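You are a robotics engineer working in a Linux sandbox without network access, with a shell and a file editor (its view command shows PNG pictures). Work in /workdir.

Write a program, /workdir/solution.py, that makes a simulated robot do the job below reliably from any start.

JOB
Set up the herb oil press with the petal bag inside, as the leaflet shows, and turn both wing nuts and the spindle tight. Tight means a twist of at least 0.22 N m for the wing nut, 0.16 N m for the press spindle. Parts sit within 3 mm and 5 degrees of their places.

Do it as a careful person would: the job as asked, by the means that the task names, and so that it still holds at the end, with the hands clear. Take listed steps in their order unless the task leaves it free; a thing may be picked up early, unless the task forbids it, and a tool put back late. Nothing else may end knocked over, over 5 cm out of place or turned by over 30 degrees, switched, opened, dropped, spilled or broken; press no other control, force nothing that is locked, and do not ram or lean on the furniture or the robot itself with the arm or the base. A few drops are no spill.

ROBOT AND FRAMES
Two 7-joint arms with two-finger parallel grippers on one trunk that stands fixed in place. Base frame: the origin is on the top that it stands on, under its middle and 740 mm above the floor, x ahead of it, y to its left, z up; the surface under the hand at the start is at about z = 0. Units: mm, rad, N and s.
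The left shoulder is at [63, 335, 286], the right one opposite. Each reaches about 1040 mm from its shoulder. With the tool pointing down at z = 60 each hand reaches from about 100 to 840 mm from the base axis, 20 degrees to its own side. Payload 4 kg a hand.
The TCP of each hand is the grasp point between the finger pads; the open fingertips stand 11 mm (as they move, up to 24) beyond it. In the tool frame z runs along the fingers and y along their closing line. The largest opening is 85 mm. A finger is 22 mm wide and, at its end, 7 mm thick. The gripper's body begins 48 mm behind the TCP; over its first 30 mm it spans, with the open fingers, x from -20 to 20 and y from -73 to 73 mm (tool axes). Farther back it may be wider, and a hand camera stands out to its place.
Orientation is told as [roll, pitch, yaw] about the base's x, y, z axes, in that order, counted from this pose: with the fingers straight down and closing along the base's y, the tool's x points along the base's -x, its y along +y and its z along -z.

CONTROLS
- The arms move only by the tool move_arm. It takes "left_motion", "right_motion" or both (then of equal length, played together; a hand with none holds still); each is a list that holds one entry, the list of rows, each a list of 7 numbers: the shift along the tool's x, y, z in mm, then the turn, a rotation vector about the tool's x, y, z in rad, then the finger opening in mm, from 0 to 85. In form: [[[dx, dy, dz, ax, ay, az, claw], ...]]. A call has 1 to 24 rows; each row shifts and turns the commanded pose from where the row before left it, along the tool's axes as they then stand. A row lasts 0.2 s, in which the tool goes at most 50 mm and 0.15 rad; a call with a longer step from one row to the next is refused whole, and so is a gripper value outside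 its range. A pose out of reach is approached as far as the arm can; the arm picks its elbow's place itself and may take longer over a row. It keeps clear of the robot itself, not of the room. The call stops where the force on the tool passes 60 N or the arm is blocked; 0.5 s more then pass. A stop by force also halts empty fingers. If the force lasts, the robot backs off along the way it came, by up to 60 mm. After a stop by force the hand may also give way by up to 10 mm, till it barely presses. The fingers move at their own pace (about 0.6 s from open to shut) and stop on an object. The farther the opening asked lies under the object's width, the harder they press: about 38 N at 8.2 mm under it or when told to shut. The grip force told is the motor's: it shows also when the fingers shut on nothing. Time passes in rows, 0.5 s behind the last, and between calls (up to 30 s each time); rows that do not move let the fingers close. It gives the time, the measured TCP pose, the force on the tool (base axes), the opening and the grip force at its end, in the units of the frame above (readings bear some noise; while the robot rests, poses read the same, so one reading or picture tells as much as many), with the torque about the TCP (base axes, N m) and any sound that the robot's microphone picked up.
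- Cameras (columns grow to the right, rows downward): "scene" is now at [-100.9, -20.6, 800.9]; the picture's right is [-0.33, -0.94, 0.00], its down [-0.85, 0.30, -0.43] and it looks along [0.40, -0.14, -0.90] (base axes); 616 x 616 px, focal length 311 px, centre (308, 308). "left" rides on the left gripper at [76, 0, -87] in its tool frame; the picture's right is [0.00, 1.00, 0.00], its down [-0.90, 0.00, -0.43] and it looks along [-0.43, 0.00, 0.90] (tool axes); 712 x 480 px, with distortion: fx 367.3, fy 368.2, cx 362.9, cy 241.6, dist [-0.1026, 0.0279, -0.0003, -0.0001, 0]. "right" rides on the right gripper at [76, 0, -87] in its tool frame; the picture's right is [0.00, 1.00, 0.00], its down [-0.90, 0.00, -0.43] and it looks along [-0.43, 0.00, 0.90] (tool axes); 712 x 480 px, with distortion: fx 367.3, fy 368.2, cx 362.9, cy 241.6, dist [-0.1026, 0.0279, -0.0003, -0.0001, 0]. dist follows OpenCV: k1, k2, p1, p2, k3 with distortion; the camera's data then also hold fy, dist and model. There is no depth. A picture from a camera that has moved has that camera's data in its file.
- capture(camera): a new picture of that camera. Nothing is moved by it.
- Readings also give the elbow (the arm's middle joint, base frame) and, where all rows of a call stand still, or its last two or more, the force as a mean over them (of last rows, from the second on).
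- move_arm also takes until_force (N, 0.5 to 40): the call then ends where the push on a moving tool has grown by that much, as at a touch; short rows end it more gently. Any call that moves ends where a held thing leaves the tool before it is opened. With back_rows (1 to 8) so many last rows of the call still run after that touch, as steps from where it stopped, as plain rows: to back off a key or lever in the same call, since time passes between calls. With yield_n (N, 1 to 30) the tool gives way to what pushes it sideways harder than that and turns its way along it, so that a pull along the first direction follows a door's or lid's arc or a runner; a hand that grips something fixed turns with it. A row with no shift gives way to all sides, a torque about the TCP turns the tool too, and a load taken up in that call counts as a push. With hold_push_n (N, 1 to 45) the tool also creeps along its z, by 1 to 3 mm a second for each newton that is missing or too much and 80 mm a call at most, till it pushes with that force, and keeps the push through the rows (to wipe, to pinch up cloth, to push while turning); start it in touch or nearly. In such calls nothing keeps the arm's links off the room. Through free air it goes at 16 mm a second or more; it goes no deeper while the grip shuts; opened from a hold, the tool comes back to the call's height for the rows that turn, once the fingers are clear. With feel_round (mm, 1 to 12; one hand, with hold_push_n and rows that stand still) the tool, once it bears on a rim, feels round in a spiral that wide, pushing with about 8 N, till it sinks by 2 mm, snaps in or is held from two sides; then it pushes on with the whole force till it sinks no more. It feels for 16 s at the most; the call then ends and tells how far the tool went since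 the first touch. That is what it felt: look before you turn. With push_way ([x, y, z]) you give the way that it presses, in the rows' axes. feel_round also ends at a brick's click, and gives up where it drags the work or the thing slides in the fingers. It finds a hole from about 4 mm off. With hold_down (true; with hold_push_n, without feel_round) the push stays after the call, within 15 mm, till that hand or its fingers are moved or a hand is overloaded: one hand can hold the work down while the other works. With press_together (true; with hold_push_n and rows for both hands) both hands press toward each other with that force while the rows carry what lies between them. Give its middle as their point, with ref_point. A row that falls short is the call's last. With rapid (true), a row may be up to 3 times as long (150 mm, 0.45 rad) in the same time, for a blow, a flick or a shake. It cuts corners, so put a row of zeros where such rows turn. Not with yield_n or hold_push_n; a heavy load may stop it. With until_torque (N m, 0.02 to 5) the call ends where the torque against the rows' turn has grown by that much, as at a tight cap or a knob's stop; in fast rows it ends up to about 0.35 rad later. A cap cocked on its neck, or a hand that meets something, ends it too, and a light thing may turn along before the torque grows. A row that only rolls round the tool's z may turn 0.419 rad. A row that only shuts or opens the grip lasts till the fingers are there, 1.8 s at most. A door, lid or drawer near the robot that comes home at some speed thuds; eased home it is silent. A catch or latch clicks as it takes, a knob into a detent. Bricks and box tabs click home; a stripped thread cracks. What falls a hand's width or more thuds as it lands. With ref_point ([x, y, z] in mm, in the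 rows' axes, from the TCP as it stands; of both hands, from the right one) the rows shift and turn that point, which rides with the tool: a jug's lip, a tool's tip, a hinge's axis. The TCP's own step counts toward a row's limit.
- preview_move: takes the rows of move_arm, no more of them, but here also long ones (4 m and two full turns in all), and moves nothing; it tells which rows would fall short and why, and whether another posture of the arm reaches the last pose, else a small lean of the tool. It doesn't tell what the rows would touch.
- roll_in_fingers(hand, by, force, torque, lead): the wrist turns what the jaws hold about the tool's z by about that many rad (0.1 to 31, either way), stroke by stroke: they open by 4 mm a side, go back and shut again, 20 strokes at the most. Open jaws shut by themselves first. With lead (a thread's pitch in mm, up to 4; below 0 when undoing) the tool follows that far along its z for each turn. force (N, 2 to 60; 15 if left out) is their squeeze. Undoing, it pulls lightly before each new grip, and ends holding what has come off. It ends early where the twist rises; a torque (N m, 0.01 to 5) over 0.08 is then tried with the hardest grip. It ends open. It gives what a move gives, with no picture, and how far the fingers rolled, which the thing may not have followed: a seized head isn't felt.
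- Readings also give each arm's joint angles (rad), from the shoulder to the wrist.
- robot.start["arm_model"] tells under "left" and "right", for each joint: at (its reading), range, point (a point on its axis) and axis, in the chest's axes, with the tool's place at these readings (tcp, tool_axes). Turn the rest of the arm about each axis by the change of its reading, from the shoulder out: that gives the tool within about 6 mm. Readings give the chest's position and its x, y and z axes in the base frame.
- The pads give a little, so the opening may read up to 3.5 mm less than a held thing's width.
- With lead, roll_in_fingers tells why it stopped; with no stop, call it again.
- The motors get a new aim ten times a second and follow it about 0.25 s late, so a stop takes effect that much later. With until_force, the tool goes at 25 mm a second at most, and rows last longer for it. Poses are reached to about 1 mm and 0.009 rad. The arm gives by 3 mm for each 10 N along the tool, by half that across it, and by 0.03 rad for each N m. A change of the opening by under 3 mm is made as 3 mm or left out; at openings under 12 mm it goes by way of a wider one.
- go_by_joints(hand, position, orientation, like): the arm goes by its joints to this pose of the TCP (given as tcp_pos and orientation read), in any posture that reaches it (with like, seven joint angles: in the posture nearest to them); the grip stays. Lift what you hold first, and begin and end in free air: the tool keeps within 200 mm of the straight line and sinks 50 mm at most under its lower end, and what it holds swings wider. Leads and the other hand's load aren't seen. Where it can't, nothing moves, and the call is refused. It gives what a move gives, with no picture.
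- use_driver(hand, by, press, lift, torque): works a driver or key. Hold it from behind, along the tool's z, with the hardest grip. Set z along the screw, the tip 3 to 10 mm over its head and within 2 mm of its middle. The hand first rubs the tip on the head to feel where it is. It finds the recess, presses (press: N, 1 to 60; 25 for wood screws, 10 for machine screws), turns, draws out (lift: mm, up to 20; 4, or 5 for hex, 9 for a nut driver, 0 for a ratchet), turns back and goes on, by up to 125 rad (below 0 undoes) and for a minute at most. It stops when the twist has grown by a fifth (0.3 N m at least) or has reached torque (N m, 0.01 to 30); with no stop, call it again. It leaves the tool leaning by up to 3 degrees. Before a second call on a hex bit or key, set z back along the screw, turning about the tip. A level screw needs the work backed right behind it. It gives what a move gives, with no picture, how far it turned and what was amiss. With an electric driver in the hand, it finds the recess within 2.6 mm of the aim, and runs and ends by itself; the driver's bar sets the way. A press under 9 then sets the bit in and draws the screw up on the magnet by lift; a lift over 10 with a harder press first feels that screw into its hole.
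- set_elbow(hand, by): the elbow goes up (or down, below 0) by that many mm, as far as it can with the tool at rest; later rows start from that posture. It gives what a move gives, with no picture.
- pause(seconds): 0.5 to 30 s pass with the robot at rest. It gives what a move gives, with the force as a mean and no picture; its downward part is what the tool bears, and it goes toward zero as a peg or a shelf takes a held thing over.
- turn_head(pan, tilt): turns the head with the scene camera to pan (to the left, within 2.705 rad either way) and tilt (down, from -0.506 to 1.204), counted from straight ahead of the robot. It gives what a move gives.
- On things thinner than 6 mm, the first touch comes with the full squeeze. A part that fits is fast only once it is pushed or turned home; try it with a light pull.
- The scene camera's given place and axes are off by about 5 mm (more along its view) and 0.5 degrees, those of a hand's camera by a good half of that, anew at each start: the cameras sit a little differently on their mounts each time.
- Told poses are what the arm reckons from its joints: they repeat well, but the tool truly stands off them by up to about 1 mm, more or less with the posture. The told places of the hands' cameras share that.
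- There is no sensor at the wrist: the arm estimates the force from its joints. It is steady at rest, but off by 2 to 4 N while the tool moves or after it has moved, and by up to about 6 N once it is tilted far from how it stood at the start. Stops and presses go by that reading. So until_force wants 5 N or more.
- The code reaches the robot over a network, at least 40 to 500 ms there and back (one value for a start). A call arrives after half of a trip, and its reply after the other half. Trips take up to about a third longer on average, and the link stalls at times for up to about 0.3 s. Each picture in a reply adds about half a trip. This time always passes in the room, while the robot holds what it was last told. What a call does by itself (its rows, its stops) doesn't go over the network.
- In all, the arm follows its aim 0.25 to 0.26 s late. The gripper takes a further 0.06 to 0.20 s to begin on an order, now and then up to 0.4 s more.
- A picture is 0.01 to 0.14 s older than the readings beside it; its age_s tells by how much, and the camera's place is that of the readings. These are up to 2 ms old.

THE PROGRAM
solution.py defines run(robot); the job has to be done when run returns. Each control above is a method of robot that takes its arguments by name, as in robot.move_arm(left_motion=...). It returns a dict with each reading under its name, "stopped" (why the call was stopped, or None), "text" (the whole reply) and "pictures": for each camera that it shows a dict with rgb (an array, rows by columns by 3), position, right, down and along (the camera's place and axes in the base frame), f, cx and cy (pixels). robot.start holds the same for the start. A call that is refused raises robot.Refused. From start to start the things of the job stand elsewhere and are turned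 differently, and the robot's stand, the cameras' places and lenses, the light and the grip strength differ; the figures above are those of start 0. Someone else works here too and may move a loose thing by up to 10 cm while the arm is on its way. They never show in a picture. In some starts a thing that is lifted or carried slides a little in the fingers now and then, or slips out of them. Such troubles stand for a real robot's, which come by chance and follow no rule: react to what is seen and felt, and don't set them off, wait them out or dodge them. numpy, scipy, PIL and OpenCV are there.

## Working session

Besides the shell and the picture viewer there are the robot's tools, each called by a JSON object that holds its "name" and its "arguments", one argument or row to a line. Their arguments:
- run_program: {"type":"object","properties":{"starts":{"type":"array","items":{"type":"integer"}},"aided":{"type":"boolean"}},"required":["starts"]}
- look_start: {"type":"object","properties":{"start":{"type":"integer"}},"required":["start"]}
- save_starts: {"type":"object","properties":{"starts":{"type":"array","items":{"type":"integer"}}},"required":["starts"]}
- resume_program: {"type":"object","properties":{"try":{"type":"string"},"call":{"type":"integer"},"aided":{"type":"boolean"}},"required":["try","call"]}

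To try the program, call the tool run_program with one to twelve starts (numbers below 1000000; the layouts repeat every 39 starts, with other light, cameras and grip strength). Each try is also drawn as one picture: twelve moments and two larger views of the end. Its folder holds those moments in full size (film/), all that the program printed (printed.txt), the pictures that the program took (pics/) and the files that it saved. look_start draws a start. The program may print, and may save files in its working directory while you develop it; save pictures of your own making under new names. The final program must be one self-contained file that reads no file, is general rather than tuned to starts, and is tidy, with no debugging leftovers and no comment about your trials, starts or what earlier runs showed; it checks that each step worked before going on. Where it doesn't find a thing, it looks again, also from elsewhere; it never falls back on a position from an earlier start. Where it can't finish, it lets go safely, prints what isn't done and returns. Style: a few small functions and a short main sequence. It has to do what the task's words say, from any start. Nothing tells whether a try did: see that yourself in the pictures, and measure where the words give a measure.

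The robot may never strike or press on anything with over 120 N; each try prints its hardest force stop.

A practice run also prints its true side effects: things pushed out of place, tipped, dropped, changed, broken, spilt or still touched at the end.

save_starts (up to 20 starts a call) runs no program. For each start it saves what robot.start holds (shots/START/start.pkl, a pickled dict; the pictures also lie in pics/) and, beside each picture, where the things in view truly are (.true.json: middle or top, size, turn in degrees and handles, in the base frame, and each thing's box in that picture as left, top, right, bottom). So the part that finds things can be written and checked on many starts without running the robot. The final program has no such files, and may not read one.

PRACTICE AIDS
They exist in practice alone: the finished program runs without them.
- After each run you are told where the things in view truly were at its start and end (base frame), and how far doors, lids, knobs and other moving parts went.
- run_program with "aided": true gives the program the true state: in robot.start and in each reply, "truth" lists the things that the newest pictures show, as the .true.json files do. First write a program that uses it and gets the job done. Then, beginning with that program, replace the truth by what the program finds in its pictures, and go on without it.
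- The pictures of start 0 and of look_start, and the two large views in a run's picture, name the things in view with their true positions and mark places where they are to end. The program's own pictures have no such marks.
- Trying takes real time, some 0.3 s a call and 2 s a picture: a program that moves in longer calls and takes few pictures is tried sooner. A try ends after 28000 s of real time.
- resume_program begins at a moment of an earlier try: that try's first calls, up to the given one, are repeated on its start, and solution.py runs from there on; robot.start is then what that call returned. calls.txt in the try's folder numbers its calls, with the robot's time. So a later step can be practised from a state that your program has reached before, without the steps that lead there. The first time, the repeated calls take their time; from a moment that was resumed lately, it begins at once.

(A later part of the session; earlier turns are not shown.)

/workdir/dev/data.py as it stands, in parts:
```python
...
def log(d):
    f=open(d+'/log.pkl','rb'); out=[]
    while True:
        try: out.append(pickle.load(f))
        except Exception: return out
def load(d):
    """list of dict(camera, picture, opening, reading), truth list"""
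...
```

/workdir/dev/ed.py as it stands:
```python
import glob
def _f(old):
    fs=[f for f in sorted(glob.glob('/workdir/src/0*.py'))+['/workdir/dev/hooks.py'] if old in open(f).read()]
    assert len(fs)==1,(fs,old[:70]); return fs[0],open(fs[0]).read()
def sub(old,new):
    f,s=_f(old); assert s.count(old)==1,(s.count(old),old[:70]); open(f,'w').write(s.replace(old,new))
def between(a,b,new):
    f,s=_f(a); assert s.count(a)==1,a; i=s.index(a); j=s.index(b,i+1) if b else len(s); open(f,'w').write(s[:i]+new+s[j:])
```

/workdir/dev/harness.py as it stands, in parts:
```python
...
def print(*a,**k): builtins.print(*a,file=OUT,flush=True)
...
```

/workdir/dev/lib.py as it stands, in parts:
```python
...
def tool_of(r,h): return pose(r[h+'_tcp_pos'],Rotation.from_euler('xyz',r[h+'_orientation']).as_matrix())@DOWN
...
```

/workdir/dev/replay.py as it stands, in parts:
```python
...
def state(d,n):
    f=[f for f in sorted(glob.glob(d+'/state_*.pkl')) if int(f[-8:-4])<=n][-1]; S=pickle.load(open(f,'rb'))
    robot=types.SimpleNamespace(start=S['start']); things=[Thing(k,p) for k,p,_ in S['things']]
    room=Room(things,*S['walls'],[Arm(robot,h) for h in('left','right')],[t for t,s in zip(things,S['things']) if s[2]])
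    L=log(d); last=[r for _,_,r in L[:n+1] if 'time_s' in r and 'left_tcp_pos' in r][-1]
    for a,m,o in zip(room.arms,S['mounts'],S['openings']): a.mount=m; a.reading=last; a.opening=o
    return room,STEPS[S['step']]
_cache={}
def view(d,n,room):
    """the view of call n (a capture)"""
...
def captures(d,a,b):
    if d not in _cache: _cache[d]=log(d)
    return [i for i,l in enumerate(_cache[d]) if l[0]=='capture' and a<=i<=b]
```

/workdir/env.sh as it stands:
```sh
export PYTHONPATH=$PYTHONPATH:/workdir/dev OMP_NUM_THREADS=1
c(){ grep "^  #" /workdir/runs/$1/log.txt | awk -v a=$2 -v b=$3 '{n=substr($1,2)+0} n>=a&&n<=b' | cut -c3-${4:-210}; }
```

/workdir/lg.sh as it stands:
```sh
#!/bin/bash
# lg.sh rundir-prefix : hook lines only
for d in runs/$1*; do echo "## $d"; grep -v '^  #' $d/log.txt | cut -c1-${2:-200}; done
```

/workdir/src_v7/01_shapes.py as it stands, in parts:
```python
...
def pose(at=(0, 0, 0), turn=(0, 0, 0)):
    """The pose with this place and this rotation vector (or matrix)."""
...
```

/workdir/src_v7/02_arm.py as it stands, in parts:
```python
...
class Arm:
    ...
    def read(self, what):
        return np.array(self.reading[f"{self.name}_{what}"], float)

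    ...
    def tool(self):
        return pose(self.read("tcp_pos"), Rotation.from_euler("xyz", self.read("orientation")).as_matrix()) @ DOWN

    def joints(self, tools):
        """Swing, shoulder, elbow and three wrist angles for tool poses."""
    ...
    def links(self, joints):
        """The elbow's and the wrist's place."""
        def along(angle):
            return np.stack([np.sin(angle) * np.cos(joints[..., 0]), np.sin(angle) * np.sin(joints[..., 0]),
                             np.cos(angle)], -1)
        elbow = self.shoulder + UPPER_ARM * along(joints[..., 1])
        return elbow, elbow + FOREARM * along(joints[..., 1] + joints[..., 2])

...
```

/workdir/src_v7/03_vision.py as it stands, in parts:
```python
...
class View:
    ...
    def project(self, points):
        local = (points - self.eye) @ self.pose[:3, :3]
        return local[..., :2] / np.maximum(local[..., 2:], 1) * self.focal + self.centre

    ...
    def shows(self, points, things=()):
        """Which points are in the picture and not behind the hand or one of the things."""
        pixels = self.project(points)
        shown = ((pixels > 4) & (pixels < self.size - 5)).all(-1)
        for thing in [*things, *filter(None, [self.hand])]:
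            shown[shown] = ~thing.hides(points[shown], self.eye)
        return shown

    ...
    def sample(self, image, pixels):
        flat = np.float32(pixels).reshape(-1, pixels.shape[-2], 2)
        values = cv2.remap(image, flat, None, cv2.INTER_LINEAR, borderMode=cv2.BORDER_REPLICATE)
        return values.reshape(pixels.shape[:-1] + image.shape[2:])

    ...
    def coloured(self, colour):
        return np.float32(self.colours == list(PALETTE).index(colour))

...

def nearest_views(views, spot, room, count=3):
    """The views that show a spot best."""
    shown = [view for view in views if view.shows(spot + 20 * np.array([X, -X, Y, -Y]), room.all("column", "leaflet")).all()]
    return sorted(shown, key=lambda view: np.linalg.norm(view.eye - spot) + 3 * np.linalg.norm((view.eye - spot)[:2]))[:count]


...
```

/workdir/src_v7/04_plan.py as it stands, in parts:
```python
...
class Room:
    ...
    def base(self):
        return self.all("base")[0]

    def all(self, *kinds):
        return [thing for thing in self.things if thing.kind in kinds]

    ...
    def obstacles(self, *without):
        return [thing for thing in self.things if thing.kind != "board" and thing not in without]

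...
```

{"name": "run_program", "arguments": {
  "starts": [50,46,47,56,59,65,69,72],
  "aided": true
}}

```text
start 50: the program ran to its end; ended at 1750 s after 719 calls; force stops 0; side effects: none; picture: runs/030_start50/film.png
truly, at the start (base frame, mm): press base middle [238.0, 52.0, 70.0], turned -90.0 degrees; drip dish middle [202.0, 346.0, 22.0], turned -95.0 degrees; perforated cylinder middle [221.0, 445.0, 41.0], turned -95.0 degrees; petal bag middle [325.0, 416.0, 27.0], turned -69.0 degrees; wooden piston middle [337.0, 244.0, 30.0], turned 3.0 degrees; crossbar middle [273.0, -308.0, 24.0], turned 0.0 degrees; spacer sleeve middle [348.0, -381.0, 9.0], turned 0.0 degrees; spacer sleeve middle [395.0, -292.0, 34.0], turned -151.0 degrees; wing nut middle [305.0, -247.0, 18.0], turned -8.0 degrees; wing nut middle [402.0, -158.0, 18.0], turned -105.0 degrees; press spindle middle [394.0, -222.0, 22.0], turned -36.0 degrees; press leaflet middle [528.0, 52.0, 133.0], turned -90.0 degrees; screw board middle [273.0, -228.0, 19.0], turned -90.0 degrees; dish board middle [265.0, 380.0, 5.0], turned -95.0 degrees
truly, at the end (base frame, mm): press base middle [238.0, 52.0, 70.0], turned -90.0 degrees; drip dish middle [239.0, 52.0, 25.0], turned -49.0 degrees; perforated cylinder middle [239.0, 51.0, 48.0], turned -160.0 degrees; wooden piston middle [240.0, 51.0, 81.0], turned 9.0 degrees; crossbar middle [239.0, 53.0, 117.0], turned 90.0 degrees; spacer sleeve middle [238.0, 122.0, 85.0], turned -179.0 degrees; spacer sleeve middle [239.0, -18.0, 85.0], turned -100.0 degrees; wing nut middle [238.0, 122.0, 136.0], turned 162.0 degrees; wing nut middle [238.0, -18.0, 136.0], turned 99.0 degrees; press spindle middle [239.0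, 53.0, 147.0], turned 105.0 degrees
The press is set up; both wing nuts and the spindle are tight.

start 46: the program ran to its end; ended at 1100 s after 445 calls; force stops 0; side effects: none; picture: runs/030_start46/film.png
truly, at the start (base frame, mm): press base middle [238.0, -48.0, 70.0], turned -90.0 degrees; drip dish middle [212.0, 199.0, 22.0], turned -87.0 degrees; perforated cylinder middle [218.0, 299.0, 41.0], turned -87.0 degrees; petal bag middle [392.0, 306.0, 27.0], turned -173.0 degrees; wooden piston middle [375.0, 116.0, 30.0], turned -31.0 degrees; crossbar middle [273.0, -408.0, 24.0], turned 0.0 degrees; spacer sleeve middle [370.0, -219.0, 34.0], turned -112.0 degrees; spacer sleeve middle [386.0, -364.0, 34.0], turned -167.0 degrees; wing nut middle [397.0, -330.0, 18.0], turned 1.0 degrees; wing nut middle [397.0, -265.0, 18.0], turned -36.0 degrees; press spindle middle [322.0, -230.0, 25.0], turned -17.0 degrees; press leaflet middle [528.0, -48.0, 133.0], turned -90.0 degrees; dish board middle [271.0, 241.0, 5.0], turned -87.0 degrees; screw board middle [273.0, -328.0, 19.0], turned -90.0 degrees
truly, at the end (base frame, mm): press base middle [238.0, -48.0, 70.0], turned -90.0 degrees; drip dish middle [238.0, -49.0, 25.0], turned -163.0 degrees; perforated cylinder middle [237.0, -49.0, 48.0], turned 0.0 degrees; wooden piston middle [237.0, -49.0, 81.0], turned -36.0 degrees; crossbar middle [238.0, -47.0, 117.0], turned 90.0 degrees; spacer sleeve middle [237.0, -118.0, 85.0], turned -79.0 degrees; spacer sleeve middle [238.0, 22.0, 85.0], turned -102.0 degrees; wing nut middle [238.0, -118.0, 136.0], turned 1.0 degrees; wing nut middle [238.0, 22.0, 136.0], turned -3.0 degrees; press spindle middle [238.0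, -47.0, 147.0], turned 42.0 degrees; desk fan plug middle [636.0, 660.0, 290.0], turned -90.0 degrees
The press is set up; both wing nuts and the spindle are tight.

start 47: the program ran to its end; ended at 646 s after 309 calls; force stops 0; side effects: none; picture: runs/030_start47/film.png
truly, at the start (base frame, mm): press base middle [238.0, -148.0, 70.0], turned -90.0 degrees; drip dish middle [184.0, 115.0, 22.0], turned -94.0 degrees; perforated cylinder middle [201.0, 214.0, 41.0], turned -94.0 degrees; petal bag middle [336.0, 86.0, 27.0], turned 123.0 degrees; wooden piston middle [319.0, 258.0, 32.0], turned -24.0 degrees; crossbar middle [273.0, -508.0, 24.0], turned 0.0 degrees; spacer sleeve middle [324.0, -448.0, 34.0], turned -94.0 degrees; spacer sleeve middle [305.0, -577.0, 9.0], turned -2.0 degrees; wing nut middle [253.0, -460.0, 18.0], turned -111.0 degrees; press spindle middle [423.0, -296.0, 24.0], turned -2.0 degrees; press leaflet middle [528.0, -148.0, 133.0], turned -90.0 degrees; screw board middle [273.0, -428.0, 19.0], turned -90.0 degrees; dish board middle [246.0, 150.0, 5.0], turned -94.0 degrees
truly, at the end (base frame, mm): press base middle [238.0, -148.0, 70.0], turned -90.0 degrees; drip dish middle [238.0, -147.0, 25.0], turned -53.0 degrees; perforated cylinder middle [237.0, -148.0, 48.0], turned -141.0 degrees; wooden piston middle [237.0, -148.0, 81.0], turned -71.0 degrees; crossbar middle [273.0, -508.0, 24.0], turned 0.0 degrees; spacer sleeve middle [237.0, -218.0, 86.0], turned -46.0 degrees; spacer sleeve middle [480.0, -473.0, 9.0], turned 30.0 degrees; wing nut middle [188.0, -428.0, 21.0], turned 0.0 degrees; wing nut middle [253.0, -460.0, 18.0], turned -111.0 degrees; press spindle middle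 [423.0, -296.0, 24.0], turned -2.0 degrees; desk fan plug middle [636.0, 560.0, 290.0], turned -90.0 degrees; desk fan cord middle [371.0, 603.0, 171.0]; press leaflet middle [528.0, -148.0, 133.0], turned -90.0 degrees
Stopped because move_arm was refused: row 11 steps farther than a row can; nothing moved. Not done: a sleeve onto a post; the crossbar onto the sleeves; a wing nut onto a post, tight; a wing nut onto a post, tight; the spindle into the crossbar, tight.

start 56: the program ran to its end; ended at 1422 s after 634 calls; force stops 0; side effects: none; picture: runs/030_start56/film.png
truly, at the start (base frame, mm): press base middle [238.0, -98.0, 70.0], turned -90.0 degrees; drip dish middle [194.0, 138.0, 22.0], turned -93.0 degrees; perforated cylinder middle [209.0, 237.0, 41.0], turned -93.0 degrees; petal bag middle [367.0, 204.0, 27.0], turned 90.0 degrees; wooden piston middle [333.0, 288.0, 32.0], turned -51.0 degrees; crossbar middle [273.0, -458.0, 24.0], turned 0.0 degrees; spacer sleeve middle [282.0, -381.0, 34.0], turned 160.0 degrees; spacer sleeve middle [315.0, -223.0, 9.0], turned -180.0 degrees; wing nut middle [188.0, -378.0, 21.0], turned 0.0 degrees; wing nut middle [302.0, -295.0, 18.0], turned 149.0 degrees; press spindle middle [410.0, -388.0, 21.0], turned 5.0 degrees; press leaflet middle [529.0, -39.0, 133.0], turned -88.0 degrees; screw board middle [273.0, -378.0, 19.0], turned -90.0 degrees; dish board middle [256.0, 174.0, 5.0], turned -93.0 degrees
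truly, at the end (base frame, mm): press base middle [238.0, -98.0, 70.0], turned -90.0 degrees; drip dish middle [237.0, -98.0, 25.0], turned -52.0 degrees; perforated cylinder middle [237.0, -98.0, 48.0], turned -140.0 degrees; wooden piston middle [236.0, -98.0, 81.0], turned -116.0 degrees; crossbar middle [238.0, -97.0, 117.0], turned 90.0 degrees; spacer sleeve middle [238.0, -168.0, 85.0], turned -143.0 degrees; spacer sleeve middle [238.0, -28.0, 85.0], turned 27.0 degrees; wing nut middle [238.0, -168.0, 136.0], turned -100.0 degrees; wing nut middle [238.0, -28.0, 136.0], turned -148.0 degrees; press spindle middle [238.0, -97.0, 147.0], turned -77.0 degrees; desk fan plug middle [636.0, 610.0, 290.0], turned -90.0 degrees; desk fan cord middle [371.0, 653.0, 171.0]
The press is set up; both wing nuts and the spindle are tight.

start 59: the program ran to its end; ended at 1179 s after 579 calls; force stops 0; side effects: none; picture: runs/030_start59/film.png
truly, at the start (base frame, mm): press base middle [238.0, -148.0, 70.0], turned -90.0 degrees; drip dish middle [198.0, 67.0, 22.0], turned -82.0 degrees; perforated cylinder middle [401.0, 130.0, 38.0], turned 116.0 degrees; petal bag middle [300.0, 114.0, 27.0], turned -160.0 degrees; wooden piston middle [328.0, 225.0, 32.0], turned 2.0 degrees; crossbar middle [273.0, -508.0, 24.0], turned 0.0 degrees; spacer sleeve middle [198.0, -353.0, 34.0], turned -90.0 degrees; spacer sleeve middle [395.0, -377.0, 34.0], turned 122.0 degrees; wing nut middle [392.0, -448.0, 18.0], turned 58.0 degrees; wing nut middle [323.0, -391.0, 18.0], turned 56.0 degrees; press spindle middle [316.0, -312.0, 21.0], turned 120.0 degrees; press leaflet middle [526.0, -151.0, 133.0], turned -89.0 degrees; screw board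 middle [273.0, -428.0, 19.0], turned -90.0 degrees
truly, at the end (base frame, mm): press base middle [238.0, -148.0, 70.0], turned -90.0 degrees; drip dish middle [238.0, -148.0, 25.0], turned -70.0 degrees; perforated cylinder middle [238.0, -148.0, 48.0], turned 62.0 degrees; wooden piston middle [239.0, -148.0, 81.0], turned -39.0 degrees; crossbar middle [237.0, -147.0, 117.0], turned 90.0 degrees; spacer sleeve middle [238.0, -78.0, 86.0], turned 180.0 degrees; spacer sleeve middle [238.0, -218.0, 85.0], turned 163.0 degrees; wing nut middle [238.0, -218.0, 136.0], turned -102.0 degrees; wing nut middle [451.0, -460.0, 12.0], turned -135.0 degrees; press spindle middle [313.0, -311.0, 21.0], turned 140.0 degrees; desk fan plug middle [636.0, 560.0, 290.0], turned -90.0 degrees; screw board middle [273.0, -428.0, 19.0], turned -90.0 degrees; desk fan cord middle [371.0, 603.0, 171.0]; press leaflet middle [526.0, -151.0, 133.0], turned -89.0 degrees
Stopped because move_arm was refused: row 8 steps farther than a row can; nothing moved. Not done: a wing nut onto a post, tight; the spindle into the crossbar, tight.

start 65: the program ran to its end; ended at 2771 s after 1240 calls; force stops 0; side effects: pressed on wally+ with the arm or base; picture: runs/030_start65/film.png
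truly, at the start (base frame, mm): press base middle [238.0, -48.0, 70.0], turned -90.0 degrees; drip dish middle [199.0, 197.0, 22.0], turned -89.0 degrees; perforated cylinder middle [207.0, 297.0, 41.0], turned -89.0 degrees; petal bag middle [424.0, 354.0, 23.0], turned -81.0 degrees; wooden piston middle [340.0, 209.0, 32.0], turned -40.0 degrees; crossbar middle [339.0, -448.0, 20.0], turned -28.0 degrees; spacer sleeve middle [246.0, -371.0, 34.0], turned 8.0 degrees; spacer sleeve middle [351.0, -366.0, 34.0], turned -107.0 degrees; wing nut middle [276.0, -332.0, 18.0], turned 173.0 degrees; wing nut middle [408.0, -369.0, 18.0], turned 172.0 degrees; press spindle middle [441.0, -339.0, 20.0], turned -43.0 degrees; press leaflet middle [534.0, -36.0, 133.0], turned -90.0 degrees; dish board middle [258.0, 238.0, 5.0], turned -89.0 degrees; screw board middle [273.0, -328.0, 19.0], turned -90.0 degrees
truly, at the end (base frame, mm): press base middle [238.0, -48.0, 70.0], turned -90.0 degrees; drip dish middle [238.0, -48.0, 25.0], turned -122.0 degrees; perforated cylinder middle [238.0, -47.0, 48.0], turned -88.0 degrees; wooden piston middle [239.0, -46.0, 81.0], turned -73.0 degrees; crossbar middle [239.0, -47.0, 117.0], turned 90.0 degrees; spacer sleeve middle [238.0, 21.0, 85.0], turned 103.0 degrees; spacer sleeve middle [238.0, -119.0, 85.0], turned -47.0 degrees; wing nut middle [238.0, -118.0, 136.0], turned 1.0 degrees; wing nut middle [238.0, 22.0, 136.0], turned -47.0 degrees; press spindle middle [239.0, -47.0, 147.0], turned 172.0 degrees; desk fan plug middle [636.0, 660.0, 290.0], turned -90.0 degrees
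The press is set up; both wing nuts and the spindle are tight.

start 69: the program ran to its end; ended at 1322 s after 639 calls; force stops 0; side effects: none; picture: runs/030_start69/film.png
truly, at the start (base frame, mm): press base middle [255.0, -152.0, 70.0], turned -4.0 degrees; drip dish middle [200.0, 90.0, 22.0], turned -89.0 degrees; perforated cylinder middle [208.0, 190.0, 41.0], turned -89.0 degrees; petal bag middle [351.0, 56.0, 27.0], turned 152.0 degrees; wooden piston middle [331.0, 266.0, 29.0], turned 153.0 degrees; crossbar middle [331.0, -545.0, 20.0], turned -125.0 degrees; spacer sleeve middle [198.0, -353.0, 34.0], turned -90.0 degrees; spacer sleeve middle [303.0, -279.0, 9.0], turned 1.0 degrees; wing nut middle [371.0, -322.0, 18.0], turned -106.0 degrees; press spindle middle [321.0, -404.0, 25.0], turned -138.0 degrees; press leaflet middle [530.0, -166.0, 133.0], turned -89.0 degrees; screw board middle [273.0, -428.0, 19.0], turned -90.0 degrees; dish board middle [259.0, 131.0, 5.0], turned -89.0 degrees
truly, at the end (base frame, mm): press base middle [255.0, -152.0, 70.0], turned -4.0 degrees; drip dish middle [256.0, -152.0, 25.0], turned -137.0 degrees; perforated cylinder middle [255.0, -152.0, 48.0], turned -64.0 degrees; wooden piston middle [255.0, -151.0, 81.0], turned 27.0 degrees; crossbar middle [256.0, -153.0, 117.0], turned -4.0 degrees; spacer sleeve middle [325.0, -158.0, 85.0], turned 104.0 degrees; spacer sleeve middle [186.0, -147.0, 85.0], turned 133.0 degrees; wing nut middle [325.0, -158.0, 136.0], turned -78.0 degrees; wing nut middle [186.0, -147.0, 136.0], turned 50.0 degrees; press spindle middle [256.0, -153.0, 147.0], turned 170.0 degrees; desk fan plug middle [636.0, 560.0, 290.0], turned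 -90.0 degrees; desk fan cord middle [371.0, 603.0, 171.0]; press leaflet middle [530.0, -166.0, 133.0], turned -89.0 degrees
The press is set up; both wing nuts and the spindle are tight.

start 72: the program ran to its end; ended at 1292 s after 706 calls; force stops 0; side effects: none; picture: runs/030_start72/film.png
truly, at the start (base frame, mm): press base middle [238.0, -148.0, 70.0], turned -90.0 degrees; drip dish middle [193.0, 112.0, 22.0], turned -97.0 degrees; perforated cylinder middle [215.0, 210.0, 41.0], turned -97.0 degrees; petal bag middle [319.0, 56.0, 27.0], turned -86.0 degrees; wooden piston middle [353.0, 193.0, 32.0], turned 41.0 degrees; crossbar middle [273.0, -508.0, 24.0], turned 0.0 degrees; spacer sleeve middle [368.0, -311.0, 34.0], turned 93.0 degrees; spacer sleeve middle [309.0, -453.0, 34.0], turned 168.0 degrees; wing nut middle [304.0, -297.0, 9.0], turned -82.0 degrees; wing nut middle [388.0, -359.0, 18.0], turned 153.0 degrees; press spindle middle [406.0, -451.0, 20.0], turned 171.0 degrees; press leaflet middle [527.0, -88.0, 133.0], turned -91.0 degrees; screw board middle [273.0, -428.0, 19.0], turned -90.0 degrees; dish board middle [257.0, 144.0, 5.0], turned -97.0 degrees
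truly, at the end (base frame, mm): press base middle [238.0, -148.0, 70.0], turned -90.0 degrees; drip dish middle [238.0, -148.0, 25.0], turned -8.0 degrees; perforated cylinder middle [239.0, -149.0, 48.0], turned -37.0 degrees; wooden piston middle [239.0, -150.0, 81.0], turned 2.0 degrees; crossbar middle [238.0, -149.0, 117.0], turned 90.0 degrees; spacer sleeve middle [238.0, -79.0, 85.0], turned 138.0 degrees; spacer sleeve middle [238.0, -218.0, 85.0], turned -137.0 degrees; wing nut middle [238.0, -78.0, 136.0], turned 102.0 degrees; wing nut middle [238.0, -218.0, 136.0], turned 15.0 degrees; press spindle middle [375.0, -402.0, 39.0], turned -80.0 degrees; screw board middle [273.0, -428.0, 19.0], turned -90.0 degrees; desk fan plug middle [636.0, 560.0, 290.0], turned -90.0 degrees; desk fan cord middle [371.0, 603.0, 171.0]; press leaflet middle [527.0, -88.0, 133.0], turned -91.0 degrees
Stopped because move_arm was refused: row 12 steps farther than a row can; nothing moved. Not done: the spindle into the crossbar, tight.
```

```bash
cd /workdir; ./lg.sh 030 150 | grep "^##\|TROU\|SLID" | sed 's/ < bring < advance < carry_out//; s/ < advance < carry_out//; s/TROUBLE //' | cut -c1-130 | awk '{k=$0; sub(/#[0-9]+/,"",k); if(k!=p)print; p=k}'
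```

```text
## runs/030_start46
check_grasp #423 [241. -47. 194.] err[ 3.1  1.7 -5.2] t0/1 sup 0.78 SLID [ 3.6  0.  -2.2] [ 0.  0. -0.] [0s]
## runs/030_start47
#159: the sleeve is not where it was @ inspect
#194: move_arm was refused: row 1 steps farther than a row can; nothing moved @ call < move < follow < go < inspect < bring < adva
check_grasp #241 [ 479. -470.   37.] err[-0.4  0.7 -0. ] t84/95 sup 0.95 SLID [ 3.8  0.  -1.3] [-0.  -6.4 -0. ] [0s]
#255: the right arm did not get through: it fell short @ follow < go < pick
#288: the right arm did not get through: stopped in row 10 (right hand): the arm was blocked; the commanded pose is now the measur
#293: move_arm was refused: row 11 steps farther than a row can; nothing moved @ call < move < follow < go < views_round < find_ba
#306: the right arm did not get through: stopped in row 7 (right hand): the arm was blocked; the commanded pose is now the measure
## runs/030_start50
#52: the right arm has no clear way @ way < go < put_in
check_grasp #106 [239.  49.  58.] err[ 0.   0.  -0.8] t0/0 sup 0.81 SLID [ 2.6  0.  -1.3] [ 0. -0.  0.] [0s]
#120: the cylinder is not where it was @ inspect
check_grasp #257 [360. -56.  53.] err[ 0.2 -0.8 -3.2] t0/179 sup 0.86 SLID [ 1.9 -0.  -0.6] [ 0. -0. -0.] [0s]
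check_grasp #303 [240.  51. 180.] err[-0.4  0.9  4.6] t0/0 sup 0.66 SLID [ 1.5 -0.   4.6] [-0. -0. -0.] [0s]
#328: the fingers did not get the nut @ pick
#531: the nut has tilted in the fingers @ check_grasp < set_down
check_grasp #677 [ 359. -191.  106.] err[ 0.2 -1.7 -1.7] t0/1 sup 0.77 SLID [ 0.3  0.  -2.8] [0. 0. 0.] [0s]
## runs/030_start56
check_grasp #57 [236. -98.  51.] err[-0.6  0.5  2.6] t0/4 sup 0.69 SLID [ 0.9 -0.  -8.4] [ 0.  0. -0.] [0s]
#170: the sleeve has tilted in the fingers @ check_grasp < put_in
check_grasp #269 [237. -94. 159.] err[-0.   2.4  4.2] t2/0 sup 0.62 SLID [-2.4 -0.   4.1] [ 0.  -1.9 -0. ] [0s]
check_grasp #282 [ 237. -101.  157.] err[-0.3  1.6  1.8] t1/0 sup 0.77 SLID [ 1.   0.  -1.9] [-0. -1.  0.] [0s]
#409: the left arm has no clear way @ way < go < pick
check_grasp #498 [ 480. -317.   35.] err[ 0.   1.5 -1.5] t0/2 sup 0.83 SLID [ 0.6 -0.  -6.3] [0. 0. 0.] [0s]
check_grasp #610 [233. -98. 195.] err[-3.8 -1.  -5.3] t0/1 sup 0.74 SLID [ 3.5 -0.  -1.9] [-0.  0.  0.] [0s]
## runs/030_start59
check_grasp #58 [ 238. -145.   61.] err[-0.6 -0.2  1.7] t0/0 sup 0.71 SLID [-2.3  0.   1.3] [-0. -0. -0.] [0s]
#65: no cylinder was seen @ bring < _run_code < _run_module_as_main
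#201: the sleeve has tilted in the fingers @ check_grasp < put_in
#301: move_arm was refused: row 14 steps farther than a row can; nothing moved @ call < move < follow < go < set_down < bring < ad
#305: move_arm was refused: row 11 steps farther than a row can; nothing moved @ call < move < follow < go < set_down < put_aside 
#352: move_arm was refused: row 14 steps farther than a row can; nothing moved @ call < move < follow < go < set_down < bring < ad
#356: move_arm was refused: row 11 steps farther than a row can; nothing moved @ call < move < follow < go < set_down < put_aside 
#534: the right arm did not get through: it fell short @ follow < go < inspect
#540: move_arm was refused: row 8 steps farther than a row can; nothing moved @ call < move < follow < go < views_round < find_bas
#574: move_arm was refused: row 1 steps farther than a row can; nothing moved @ call < move < follow < go < clear_hands < _run_cod
## runs/030_start65
check_grasp #56 [239. -49.  60.] err[ 1.1 -0.4  1.5] t0/1 sup 0.69 SLID [0.9 0.  1.7] [-0.  0. -0.] [0s]
#120: the bag has tilted in the fingers @ check_grasp < put_in
#122: the left arm did not get through: stopped in row 19 (left hand): the held thing left the tool; the commanded pose is now the
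check_grasp #194 [240. -51. 125.] err[ 0.2 -1.1  1.8] t0/1 sup 0.73 SLID [-1.6  0.  -8.4] [-0.  0.  0.] [0s]
check_grasp #249 [240.  19. 195.] err[-0.3 -1.4 -0.3] t0/0 sup 0.82 SLID [ 1.6 -0.  -0.5] [ 0. -0.  0.] [0s]
#351: the sleeve does not go in @ lower < put_in
check_grasp #452 [239.  21. 172.] err[-0.6  0.2 -1.4] t0/0 sup 0.85 SLID [ 1.4  0.  -0.2] [ 0.  0. -0.] [0s]
check_grasp #475 [237. -48. 186.] err[-0.7  3.1  9.5] t0/1 sup 0.46 SLID [-1.6 -0.   9.1] [ 0. -0. -0.] [0s]
check_grasp #479 [239. -53. 158.] err[ 0.2 -0.8  3.3] t0/1 sup 0.76 SLID [ 3.6  0.  -6.2] [0. 0. 0.] [0s]
check_grasp #595 [ 482. -457.   43.] err[ 0.8 -3.  -5.8] t75/75 sup 0.73 SLID [ 2.3  0.  -4.2] [-0.   3.9 -0. ] [0s]
#615: the fingers did not get the nut @ pick
#798: no nut is to be seen @ look_again < recover < carry_out < _run_code < _run_module_as_main
check_grasp #847 [ 479. -486.   43.] err[-2.5 -3.9 -5.5] t72/72 sup 0.67 SLID [ 1.9  0.  -4.5] [-0. -0. -0.] [0s]
check_grasp #868 [ 479. -487.   44.] err[-1.9 -4.  -5.7] t69/69 sup 0.75 SLID [ 5.2 -0.  -2.7] [-0.  -2.6 -0. ] [0s]
#892: the spindle has tilted in the fingers @ check_grasp < set_down
#897: the spindle has tilted in the fingers @ check_grasp < set_down < put_aside < let_go < recover < carry_out
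#1015: the nut has tilted in the fingers @ check_grasp < set_down
check_grasp #1134 [ 360. -290.  105.] err[ 1.  -2.  -4.7] t2/2 sup 0.82 SLID [ 3.1 -0.  -2.4] [-0.   2.4  0. ] [0s]
#1161: the right arm did not get through: stopped in row 1 (right hand): the arm was blocked (upper arm on something outside); the
## runs/030_start69
#238: the sleeve does not go in @ lower < put_in
## runs/030_start72
#216: the fingers did not get the nut @ pick
check_grasp #404 [272.  67.  49.] err[-1.4  5.   1.6] t90/90 sup 0.43 SLID [-0.8 -0.   1.8] [ 0.  0. -0.] [0s]
#532: the spindle has tilted in the fingers @ check_grasp < set_down
check_grasp #630 [ 364. -389.   87.] err[-0.5  1.  -1.5] t0/14 sup 0.68 SLID [ 0.6 -0.   1.2] [-0.  0. -0.] [0s]
#630: the spindle does not go in @ lower < set_down < put_aside < let_go < recover < carry_out
check_grasp #652 [ 357. -388.   87.] err[-0.8  2.3 -0.6] t0/18 sup 0.64 SLID [ 1.2 -0.   0.5] [0. 0. 0.] [0s]
#674: move_arm was refused: row 13 steps farther than a row can; nothing moved @ call < move < follow < go < views_round < find_ba
#679: move_arm was refused: row 12 steps farther than a row can; nothing moved @ call < move < follow < go < views_round < find_ba
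#702: the right arm did not get through: it fell short @ follow < go < clear_hands < _run_code < _run_module_as_main
#706: move_arm was refused: row 10 steps farther than a row can; nothing moved @ call < move < follow < go < clear_hands < _run_co
```

```bash
cd /workdir; . ./env.sh; f(){ c $1 $2 $3 330 | sed 's/ F\[[^]]*\] Tz[-0-9.]*//; s/ g[0-9.]* q/ q/; s/\[[0-9.]*|[0-9]*\]//; s/{.position[^}]*}//' | grep -v capture | cut -c1-170; }; declare -f f >> env.sh; f 030_start47 188 196; echo; f 030_start47 248 256; echo; f 030_start47 284 294; ./lg.sh 030_start47 140 | grep "next_move" | tail -6
```

```text
#189 t394.6 r 16  p[310.7,-493.1,312.9] o[-0.004,0.0,-1.77] op85.0/85.2 q[-0.7,-0.0,-0.1,1.8,0.0,1.3,2.0]   
#191 t405.7 r 9  p[326.4,-684.2,55.3] o[-0.307,-0.171,-1.55] op85.0/85.2 q[-0.7,0.7,-0.0,1.8,0.5,0.8,1.9]   
#193 t411.7 r 24  p[325.3,-679.6,515.4] o[-0.294,-0.194,-1.543] op85.0/85.2 q[-0.4,0.4,0.6,0.7,0.1,2.1,2.6]   
#194 move_arm REFUSED row 1 steps farther than a row can; nothing moved
#195 t412.7 l 1  p[465.0,333.2,449.5] o[-0.002,-0.003,3.136] op85.0/85.2 q[0.0,0.2,0.1,1.1,-0.0,1.8,0.0]   
#196 t413.5 l 1  p[465.0,333.2,449.5] o[-0.002,-0.003,3.136] op85.0/85.2 q[0.0,0.2,0.1,1.1,-0.0,1.8,0.0]   

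#248 t530.8 r set_elbow {'by': 62.43} p[492.1,-493.5,72.6] o[0.004,-0.248,2.095] op/27.6 q[-0.2,0.8,0.4,1.6,-0.4,1.1,-0.3]   
#249 t532.0 r 3  p[472.2,-463.8,58.3] o[-0.007,0.0,2.36] op85.0/85.2 q[-0.1,0.7,0.3,1.9,-0.4,0.6,-0.1]   
#251 t536.7 r 18  p[491.5,-471.7,58.0] o[-0.007,0.004,-0.005] op85.0/85.2 q[0.3,0.9,1.0,1.8,-0.9,0.9,-2.1]   
#253 t542.4 r 8  p[490.9,-472.3,330.1] o[-0.007,0.007,-0.003] op34.0/34.4 q[0.4,0.5,1.2,1.4,-0.5,1.6,-2.4]   
#254 t550.0 r go_by_joints  p[458.1,-335.1,449.8] o[0.0,-0.003,-3.138] op/34.4 q[0.0,0.2,0.1,1.2,-0.0,1.8,0.0]   
#255 t553.1 r 17  p[502.9,-423.6,376.5] o[-0.121,-0.454,2.522] op34.0/34.4 q[-0.5,0.7,-0.5,0.8,-0.0,2.1,-0.5]   
#256 t553.9 l 1  p[464.6,332.9,449.7] o[0.0,-0.002,3.136] op85.0/85.2 q[0.0,0.2,0.0,1.1,-0.0,1.8,0.0]   

#285 t617.4 r 18  p[470.3,-464.6,57.4] o[0.004,0.002,2.348] op85.0/84.8 q[0.0,0.7,0.5,1.9,-0.5,0.7,-0.1]   
#287 t621.9 r set_elbow {'by': 78.67} p[470.7,-463.9,57.3] o[0.003,0.002,2.351] op/84.8 q[-0.1,0.7,0.4,1.9,-0.4,0.7,-0.1]   
#288 t625.0 r 11  p[497.9,-495.6,82.1] o[0.037,-0.632,2.096] op34.0/33.6 q[-0.4,1.0,0.3,1.1,-0.5,1.6,-0.3] stopped in row 10 (right hand): the arm was blocked; the comman
#289 t625.8 l 1  p[463.8,333.2,450.2] o[-0.001,-0.002,3.14] op85.0/85.2 q[-0.0,0.2,0.0,1.1,0.0,1.8,0.0]  {'the right wrist leant on something,up to 16 N': '','stops so fa
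#290 t626.7 l 1  p[463.8,333.2,450.2] o[-0.001,-0.002,3.14] op85.0/85.2 q[-0.0,0.2,0.0,1.1,0.0,1.8,0.0]  {'the right wrist leant on something,up to 17 N': '','stops so fa
#291 t627.8 r 1  p[497.7,-495.2,82.5] o[0.037,-0.634,2.098] op41.6/41.5 q[-0.4,1.0,0.3,1.1,-0.5,1.6,-0.3]  {'the right wrist leant on something,up to 34 N': '','hardest p
#292 t628.7 r 3  p[495.7,-494.9,84.7] o[0.042,-0.643,2.095] op41.6/41.5 q[-0.4,1.0,0.3,1.1,-0.5,1.7,-0.3] stopped in row 2 (right hand): the arm was blocked (hand on some
#293 move_arm REFUSED row 11 steps farther than a row can; nothing moved
#294 t630.0 l 1  p[463.8,333.2,450.2] o[-0.001,-0.002,3.14] op85.0/85.2 q[-0.0,0.2,0.0,1.1,0.0,1.8,0.0]  {'hardest press of base,trunk or arm so far': '74 N','stops so fa
next_move #224 sleeve shift 29 right w18/34 tilt 7>8 to [ 468. -450.    9.] [6s]
next_move #228 sleeve shift 30 right w18/34 tilt 7>8 to [ 468. -450.    9.] [7s]
next_move #247 sleeve stand 21 right w18/34 tilt 45>45 to [ 480. -472.    0.] [3s]
next_move #252 sleeve stand 22 right w18/34 tilt 45>45 to [ 480. -472.    0.] [3s]
next_move #282 sleeve stand 23 right w18/34 tilt 45>45 to [ 480. -472.    0.] [3s]
next_move #286 sleeve stand 23 right w18/34 tilt 44>45 to [ 480. -472.    0.] [3s]
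```

```bash
cd /workdir; . ./env.sh; cat > /tmp/t16.py <<'EOF'
import pickle,glob,numpy as np
o=[]
for d in sorted(glob.glob('runs/02[1-4]_*')+glob.glob('runs/030_*')):
    fs=sorted(glob.glob(d+'/state_*'))
    if not fs: continue
    S=pickle.load(open(fs[0],'rb')); b=[p for k,p,_ in S['things'] if k=='base'][0]; l=[p for k,p,_ in S['things'] if k=='leaflet'][0]
    o.append(f"{d.split('start')[1]}:{S['walls'][0]:.0f},{S['walls'][1]-b[1,3]:.0f},{S['walls'][2]-b[1,3]:.0f}")
print(' '.join(o))
EOF
python3 /tmp/t16.py; c 030_start47 289 293 900 | grep -o "{'.*" | cut -c1-330 | sort -u | head -3;  c 030_start65 1155 1165 900 | grep -o "{'[th].*" | cut -c1-330 | sort -u | head -3; f 030_start65 1156 1163
```

```text
1:632,-594,574 27:760,-578,602 35:648,-594,590 4:640,-604,572 22:628,-569,595 23:636,-576,608 27:760,-578,602 4:640,-604,572 10:640,-589,599 11:620,-588,596 13:644,-589,595 15:644,-578,594 17:636,-594,582 20:628,-577,591 24:636,-593,583 25:648,-576,596 26:644,-586,602 7:636,-583,601 8:652,-601,587 28:644,-608,580 29:632,-587,593 30:636,-571,601 31:648,-599,589 32:652,-600,584 33:644,-588,596 34:636,-576,596 36:628,-584,592 37:644,-583,601 38:640,-583,593 46:640,-589,595 47:664,-604,592 50:628,-568,600 56:632,-590,578 59:640,-592,580 65:644,-595,593 69:632,-575,605 72:620,-576,596
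{'the right wrist leant on something,up to 16 N': '','stops so far': 1} [0.7|761]
{'the right wrist leant on something,up to 17 N': '','stops so far': 1} [0.7|762]
{'the right wrist leant on something,up to 34 N': '','hardest press of base,trunk or arm so far': '34 N','stops so far': 1} [0.9|762]
{'hardest press of base,trunk or arm so far': '75 N','stops so far': 4} [1.7|2772]
{'the right upper arm leant on something,up to 11 N': '','hardest press of base,trunk or arm so far': '75 N','stops so far': 3} [1.2|2762]
{'the right upper arm leant on something,up to 17 N': '','hardest press of base,trunk or arm so far': '75 N','stops so far': 3} [0.9|2760]
#1157 t2502.2 r 1  p[363.7,-292.1,131.9] o[-0.003,0.822,-0.993] op35.0/45.6 q[-0.8,0.9,-0.8,1.8,0.0,1.2,2.2]  {'the right upper arm leant on something,up to 11 N': '','ha
#1158 t2503.4 r 2 {'until_force': 6} p[363.7,-293.7,129.3] o[-0.003,0.817,-0.991] op35.0/45.6 q[-0.8,0.9,-0.8,1.8,0.0,1.2,2.2]  {'the right upper arm leant on something,u
#1159 t2504.4 r 1  p[363.2,-290.9,129.0] o[0.012,0.817,-0.977] op35.0/45.6 q[-0.8,0.9,-0.8,1.8,0.0,1.2,2.2]  {'the right upper arm leant on something,up to 51 N': '','har
#1160 t2505.4 r 1  p[361.8,-291.5,128.2] o[0.012,0.817,-0.972] op35.0/45.6 q[-0.8,0.9,-0.8,1.8,0.0,1.2,2.2]  {'the right upper arm leant on something,up to 66 N': '','har
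#1161 t2506.8 r 1  p[362.2,-292.0,128.5] o[0.014,0.812,-0.967] op35.0/45.6 q[-0.8,0.9,-0.8,1.8,0.0,1.2,2.2] stopped in row 1 (right hand): the arm was blocked (upper arm 
#1162 t2508.1 l 1  p[460.2,334.5,450.5] o[-0.002,-0.001,3.138] op41.5/41.6 q[0.2,0.2,0.3,1.2,-0.1,1.8,0.1]  {'the right upper arm leant on something,up to 29 N': '','hard
#1163 t2509.0 l 1  p[460.3,334.5,450.5] o[-0.002,-0.001,3.138] op41.5/41.6 q[0.2,0.2,0.3,1.2,-0.1,1.8,0.1]  {'the right upper arm leant on something,up to 20 N': '','hard
```

```bash
cd /workdir; . ./env.sh; cat > /tmp/t17.py <<'EOF'
from lib import *
import replay
def find_walls(views, room):
    offsets=np.arange(-60,61,2.0); out=[]
    for way,far,along in ((X,room.back,np.arange(room.right+60,room.left-60,10)[:,None]*Y),(-Y,-room.right,np.arange(0,room.back-60,10)[:,None]*X),(Y,room.left,np.arange(0,room.back-60,10)[:,None]*X)):
        points=(far+offsets)[:,None,None]*way+along
        shown=np.array([v.shows(points,room.obstacles()).all(0) for v in views])
        wood=np.array([v.sample(v.coloured('wood'),v.project(points)) for v in views])
        prof=np.moveaxis(wood,1,2)[shown]
        good=prof[:,:5].mean(1)>0.5
        ends=offsets[0]+2*prof[good].sum(1)-1
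        out.append((far+np.percentile(ends,(25,50,75)) if len(ends) else np.zeros(3),len(ends)))
    return out
for d in sorted(glob.glob('runs/02[3-4]_*')+glob.glob('runs/030_*')+['runs/022_start27']):
    n=int(sorted(glob.glob(d+'/state_*'))[0][-8:-4]); room,_=replay.state(d,n)
    views=[replay.view(d,i,room) for i in replay.captures(d,0,n)]; views=[v for v in views if v.hand and v.tool[2,3]>280]
    o=find_walls(views,room); by=room.base.pose[1,3]
    print(d[-2:],' '.join(f'{(q-off).round().astype(int)}n{k}' for (q,k),off in zip(o,(0,-by,by))),flush=True); replay._cache.clear()
EOF
python3 /tmp/t17.py | paste - -
```

```text
27 [745 745 747]n54 [591 591 591]n55 [604 604 605]n50	10 [646 648 650]n48 [600 600 601]n23 [599 599 599]n42
11 [644 646 647]n64 [597 597 598]n44 [599 600 600]n80	13 [647 648 677]n60 [600 630 635]n49 [598 598 598]n45
15 [646 648 688]n50 [597 601 601]n59 [597 597 598]n41	17 [645 646 647]n40 [597 597 598]n47 [599 600 601]n35
20 [646 647 649]n36 [600 611 624]n59 [596 597 597]n41	24 [645 646 647]n48 [598 598 599]n60 [598 598 599]n45
25 [647 649 684]n36 [601 601 616]n58 [598 599 599]n42	26 [643 645 648]n46 [598 599 600]n40 [601 602 602]n47
t7 [643 645 647]n53 [598 599 600]n44 [599 600 600]n47	t8 [647 655 664]n29 [597 598 599]n47 [599 600 600]n44
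28 [645 646 646]n47 [597 598 599]n74 [598 599 599]n39	29 [645 646 648]n40 [597 598 599]n62 [599 600 600]n43
30 [643 644 647]n32 [593 593 594]n63 [603 604 604]n41	31 [646 647 651]n42 [600 602 604]n76 [599 599 600]n42
32 [643 644 645]n54 [645 649 651]n26 [599 600 601]n44	33 [645 645 685]n37 [632 639 642]n31 [598 599 599]n46
34 [645 646 647]n60 [597 599 600]n84 [599 599 599]n43	36 [646 647 648]n51 [597 599 601]n60 [597 598 598]n40
37 [646 647 647]n30 [600 600 622]n49 [599 599 599]n40	38 [646 647 649]n51 [599 600 601]n36 [599 599 600]n48
46 [646 647 648]n47 [597 598 598]n61 [598 598 599]n41	47 [645 646 668]n50 [599 601 652]n66 [597 598 599]n51
50 [645 647 649]n61 [598 598 599]n43 [598 598 599]n80	56 [643 644 645]n37 [599 599 600]n56 [598 598 599]n37
59 [646 648 650]n49 [633 638 641]n41 [599 599 600]n43	65 [646 647 649]n45 [597 597 598]n34 [600 601 602]n48
69 [644 647 650]n35 [595 606 617]n61 [601 602 603]n39	72 [647 648 649]n65 [599 600 614]n65 [597 598 598]n46
```

```bash
cd /workdir; . ./env.sh; cat > /tmp/t18.py <<'EOF'
from lib import *
import replay
rows=[]
for d in sorted(glob.glob('runs/030_*')+glob.glob('runs/022_*')):
    room,_=replay.state(d,60); L=log(d); a=room.arms[1]; wall=room.base.pose[1,3]-600; prev=None; near=[]
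    for i,(nm,k,r) in enumerate(L):
        if 'right_elbow' not in r: continue
        t=tool_of(r,'right'); m=a.links(a.joints(t))[0]; e=np.array(r['right_elbow']); off=(e-m)[1]
        if nm=='move_arm' and 'right_motion' in k and i>12:
            R_=np.array(k['right_motion'][0]); rows.append((len(R_),np.linalg.norm(R_[:,3:6],axis=1).sum(),off-prev,off,e[1]-wall,m[1]-wall))
            if e[1]-wall<135: near.append(f'#{i}:{e[1]-wall:.0f}/{m[1]-wall:.0f}')
        prev=off
    print(d[5:],len(near),' '.join(near[:7]))
rows=np.array(rows)
for lo,hi in ((0,.3),(.3,.7),(.7,1.2),(1.2,2),(2,3),(3,9)):
    s=rows[(rows[:,1]>=lo)&(rows[:,1]<hi)]; print(lo,hi,len(s),'outward drift pct 1,5,50:',np.percentile(s[:,2],(0,1,5,50)).round())
EOF
python3 /tmp/t18.py
```

```text
022_start22 0 
022_start23 0 
022_start27 0 
022_start4 0 
030_start46 0 
030_start47 0 
030_start50 0 
030_start56 10 #370:117/233 #371:107/225 #373:109/226 #374:101/218 #375:103/221 #376:103/221 #377:102/220
030_start59 22 #416:92/215 #418:92/215 #419:90/210 #420:88/210 #421:89/210 #422:89/210 #423:95/203
030_start65 32 #594:123/216 #596:108/206 #597:101/200 #598:101/200 #599:102/199 #600:101/199 #601:108/204
030_start69 0 
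030_start72 3 #696:116/205 #697:116/205 #698:116/205
0 0.3 2350 outward drift pct 1,5,50: [-139.  -17.   -5.   -0.]
0.3 0.7 130 outward drift pct 1,5,50: [-112.  -60.  -36.   -0.]
0.7 1.2 134 outward drift pct 1,5,50: [-74. -64. -41.   4.]
1.2 2 225 outward drift pct 1,5,50: [-169.  -89.  -50.    4.]
2 3 500 outward drift pct 1,5,50: [-189. -111.  -87.   -3.]
3 9 341 outward drift pct 1,5,50: [-289. -236. -170.    0.]
```

```bash
cd /workdir; . ./env.sh; python3 - <<'EOF'
from ed import *
sub('''def nearest_views(views, spot, room, count=3):''','''def find_walls(views, room):
    """Moves each wall to a little inside the line near it at which close pictures show the table's wood ending."""
    offsets, found = np.arange(-50, 51, 2), []
    for way, far, along in ((X, room.back, np.outer(np.arange(room.right + 60, room.left - 60, 10), Y)),
                            *((side * Y, side * far, np.outer(np.arange(0, room.back - 60, 10), X))
                              for side, far in ((-1, room.right), (1, room.left)))):
        lines = along[:, None] + np.outer(far + offsets, way)
        tones = np.vstack([np.log(view.sample(view.smooth, view.project(lines)) + 12)[view.shows(lines, room.obstacles()).all(1)]
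                           for view in views])
        steps = np.linalg.norm(tones[:, 2:] - tones[:, :-2], axis=-1)
        found.append(far - 10 + (offsets[1 + np.median(steps, 0).argmax()] if len(steps) > 8 else -15))
    room.back, room.right, room.left = found[0], -found[1], found[2]


def nearest_views(views, spot, room, count=3):''')
EOF
python3 - <<'EOF'
s=open('/tmp/t17.py').read()
s=s[:s.index('def find_walls')]+s[s.index('for d in sorted'):]
s=s.replace("o=find_walls(views,room);","find_walls(views,room);").replace("""' '.join(f'{(q-off).round().astype(int)}n{k}' for (q,k),off in zip(o,(0,-by,by)))""","f'{room.back:.0f},{room.right-by:.0f},{room.left-by:.0f}'")
open('/tmp/t17.py','w').write(s)
EOF
python3 /tmp/t17.py | tr '\n' '|'
```

```text
27 736,-582,594|10 638,-591,589|11 638,-590,590|13 640,-591,587|15 638,-590,588|17 638,-590,590|20 638,-589,587|24 638,-591,587|25 640,-590,588|26 638,-590,590|t7 636,-591,589|t8 638,-589,589|28 638,-590,588|29 642,-591,589|30 636,-585,593|31 638,-593,589|32 636,-590,590|33 636,-590,588|34 638,-590,588|36 640,-592,588|37 640,-589,589|38 638,-593,589|46 642,-589,589|47 636,-590,588|50 640,-590,588|56 636,-590,588|59 638,-590,590|65 640,-589,591|69 638,-585,591|72 642,-590,588|
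```

```bash
cd /workdir; . ./env.sh; python3 - <<'EOF'
import cv2,glob,numpy as np
a=cv2.imread(sorted(glob.glob('runs/030_start47/pics/*_scene.png'))[1])
fs=sorted(glob.glob('runs/030_start47/film/*')); b=cv2.imread(fs[-1]); b=cv2.resize(b,(int(b.shape[1]*460/b.shape[0]),460))
cv2.imwrite('v/a.png',np.hstack([cv2.resize(a,(460,460)),b])); print(fs[-3:])
EOF
```

```text
['runs/030_start47/film/09_435s.png', 'runs/030_start47/film/10_550s.png', 'runs/030_start47/film/11_646s.png']
```

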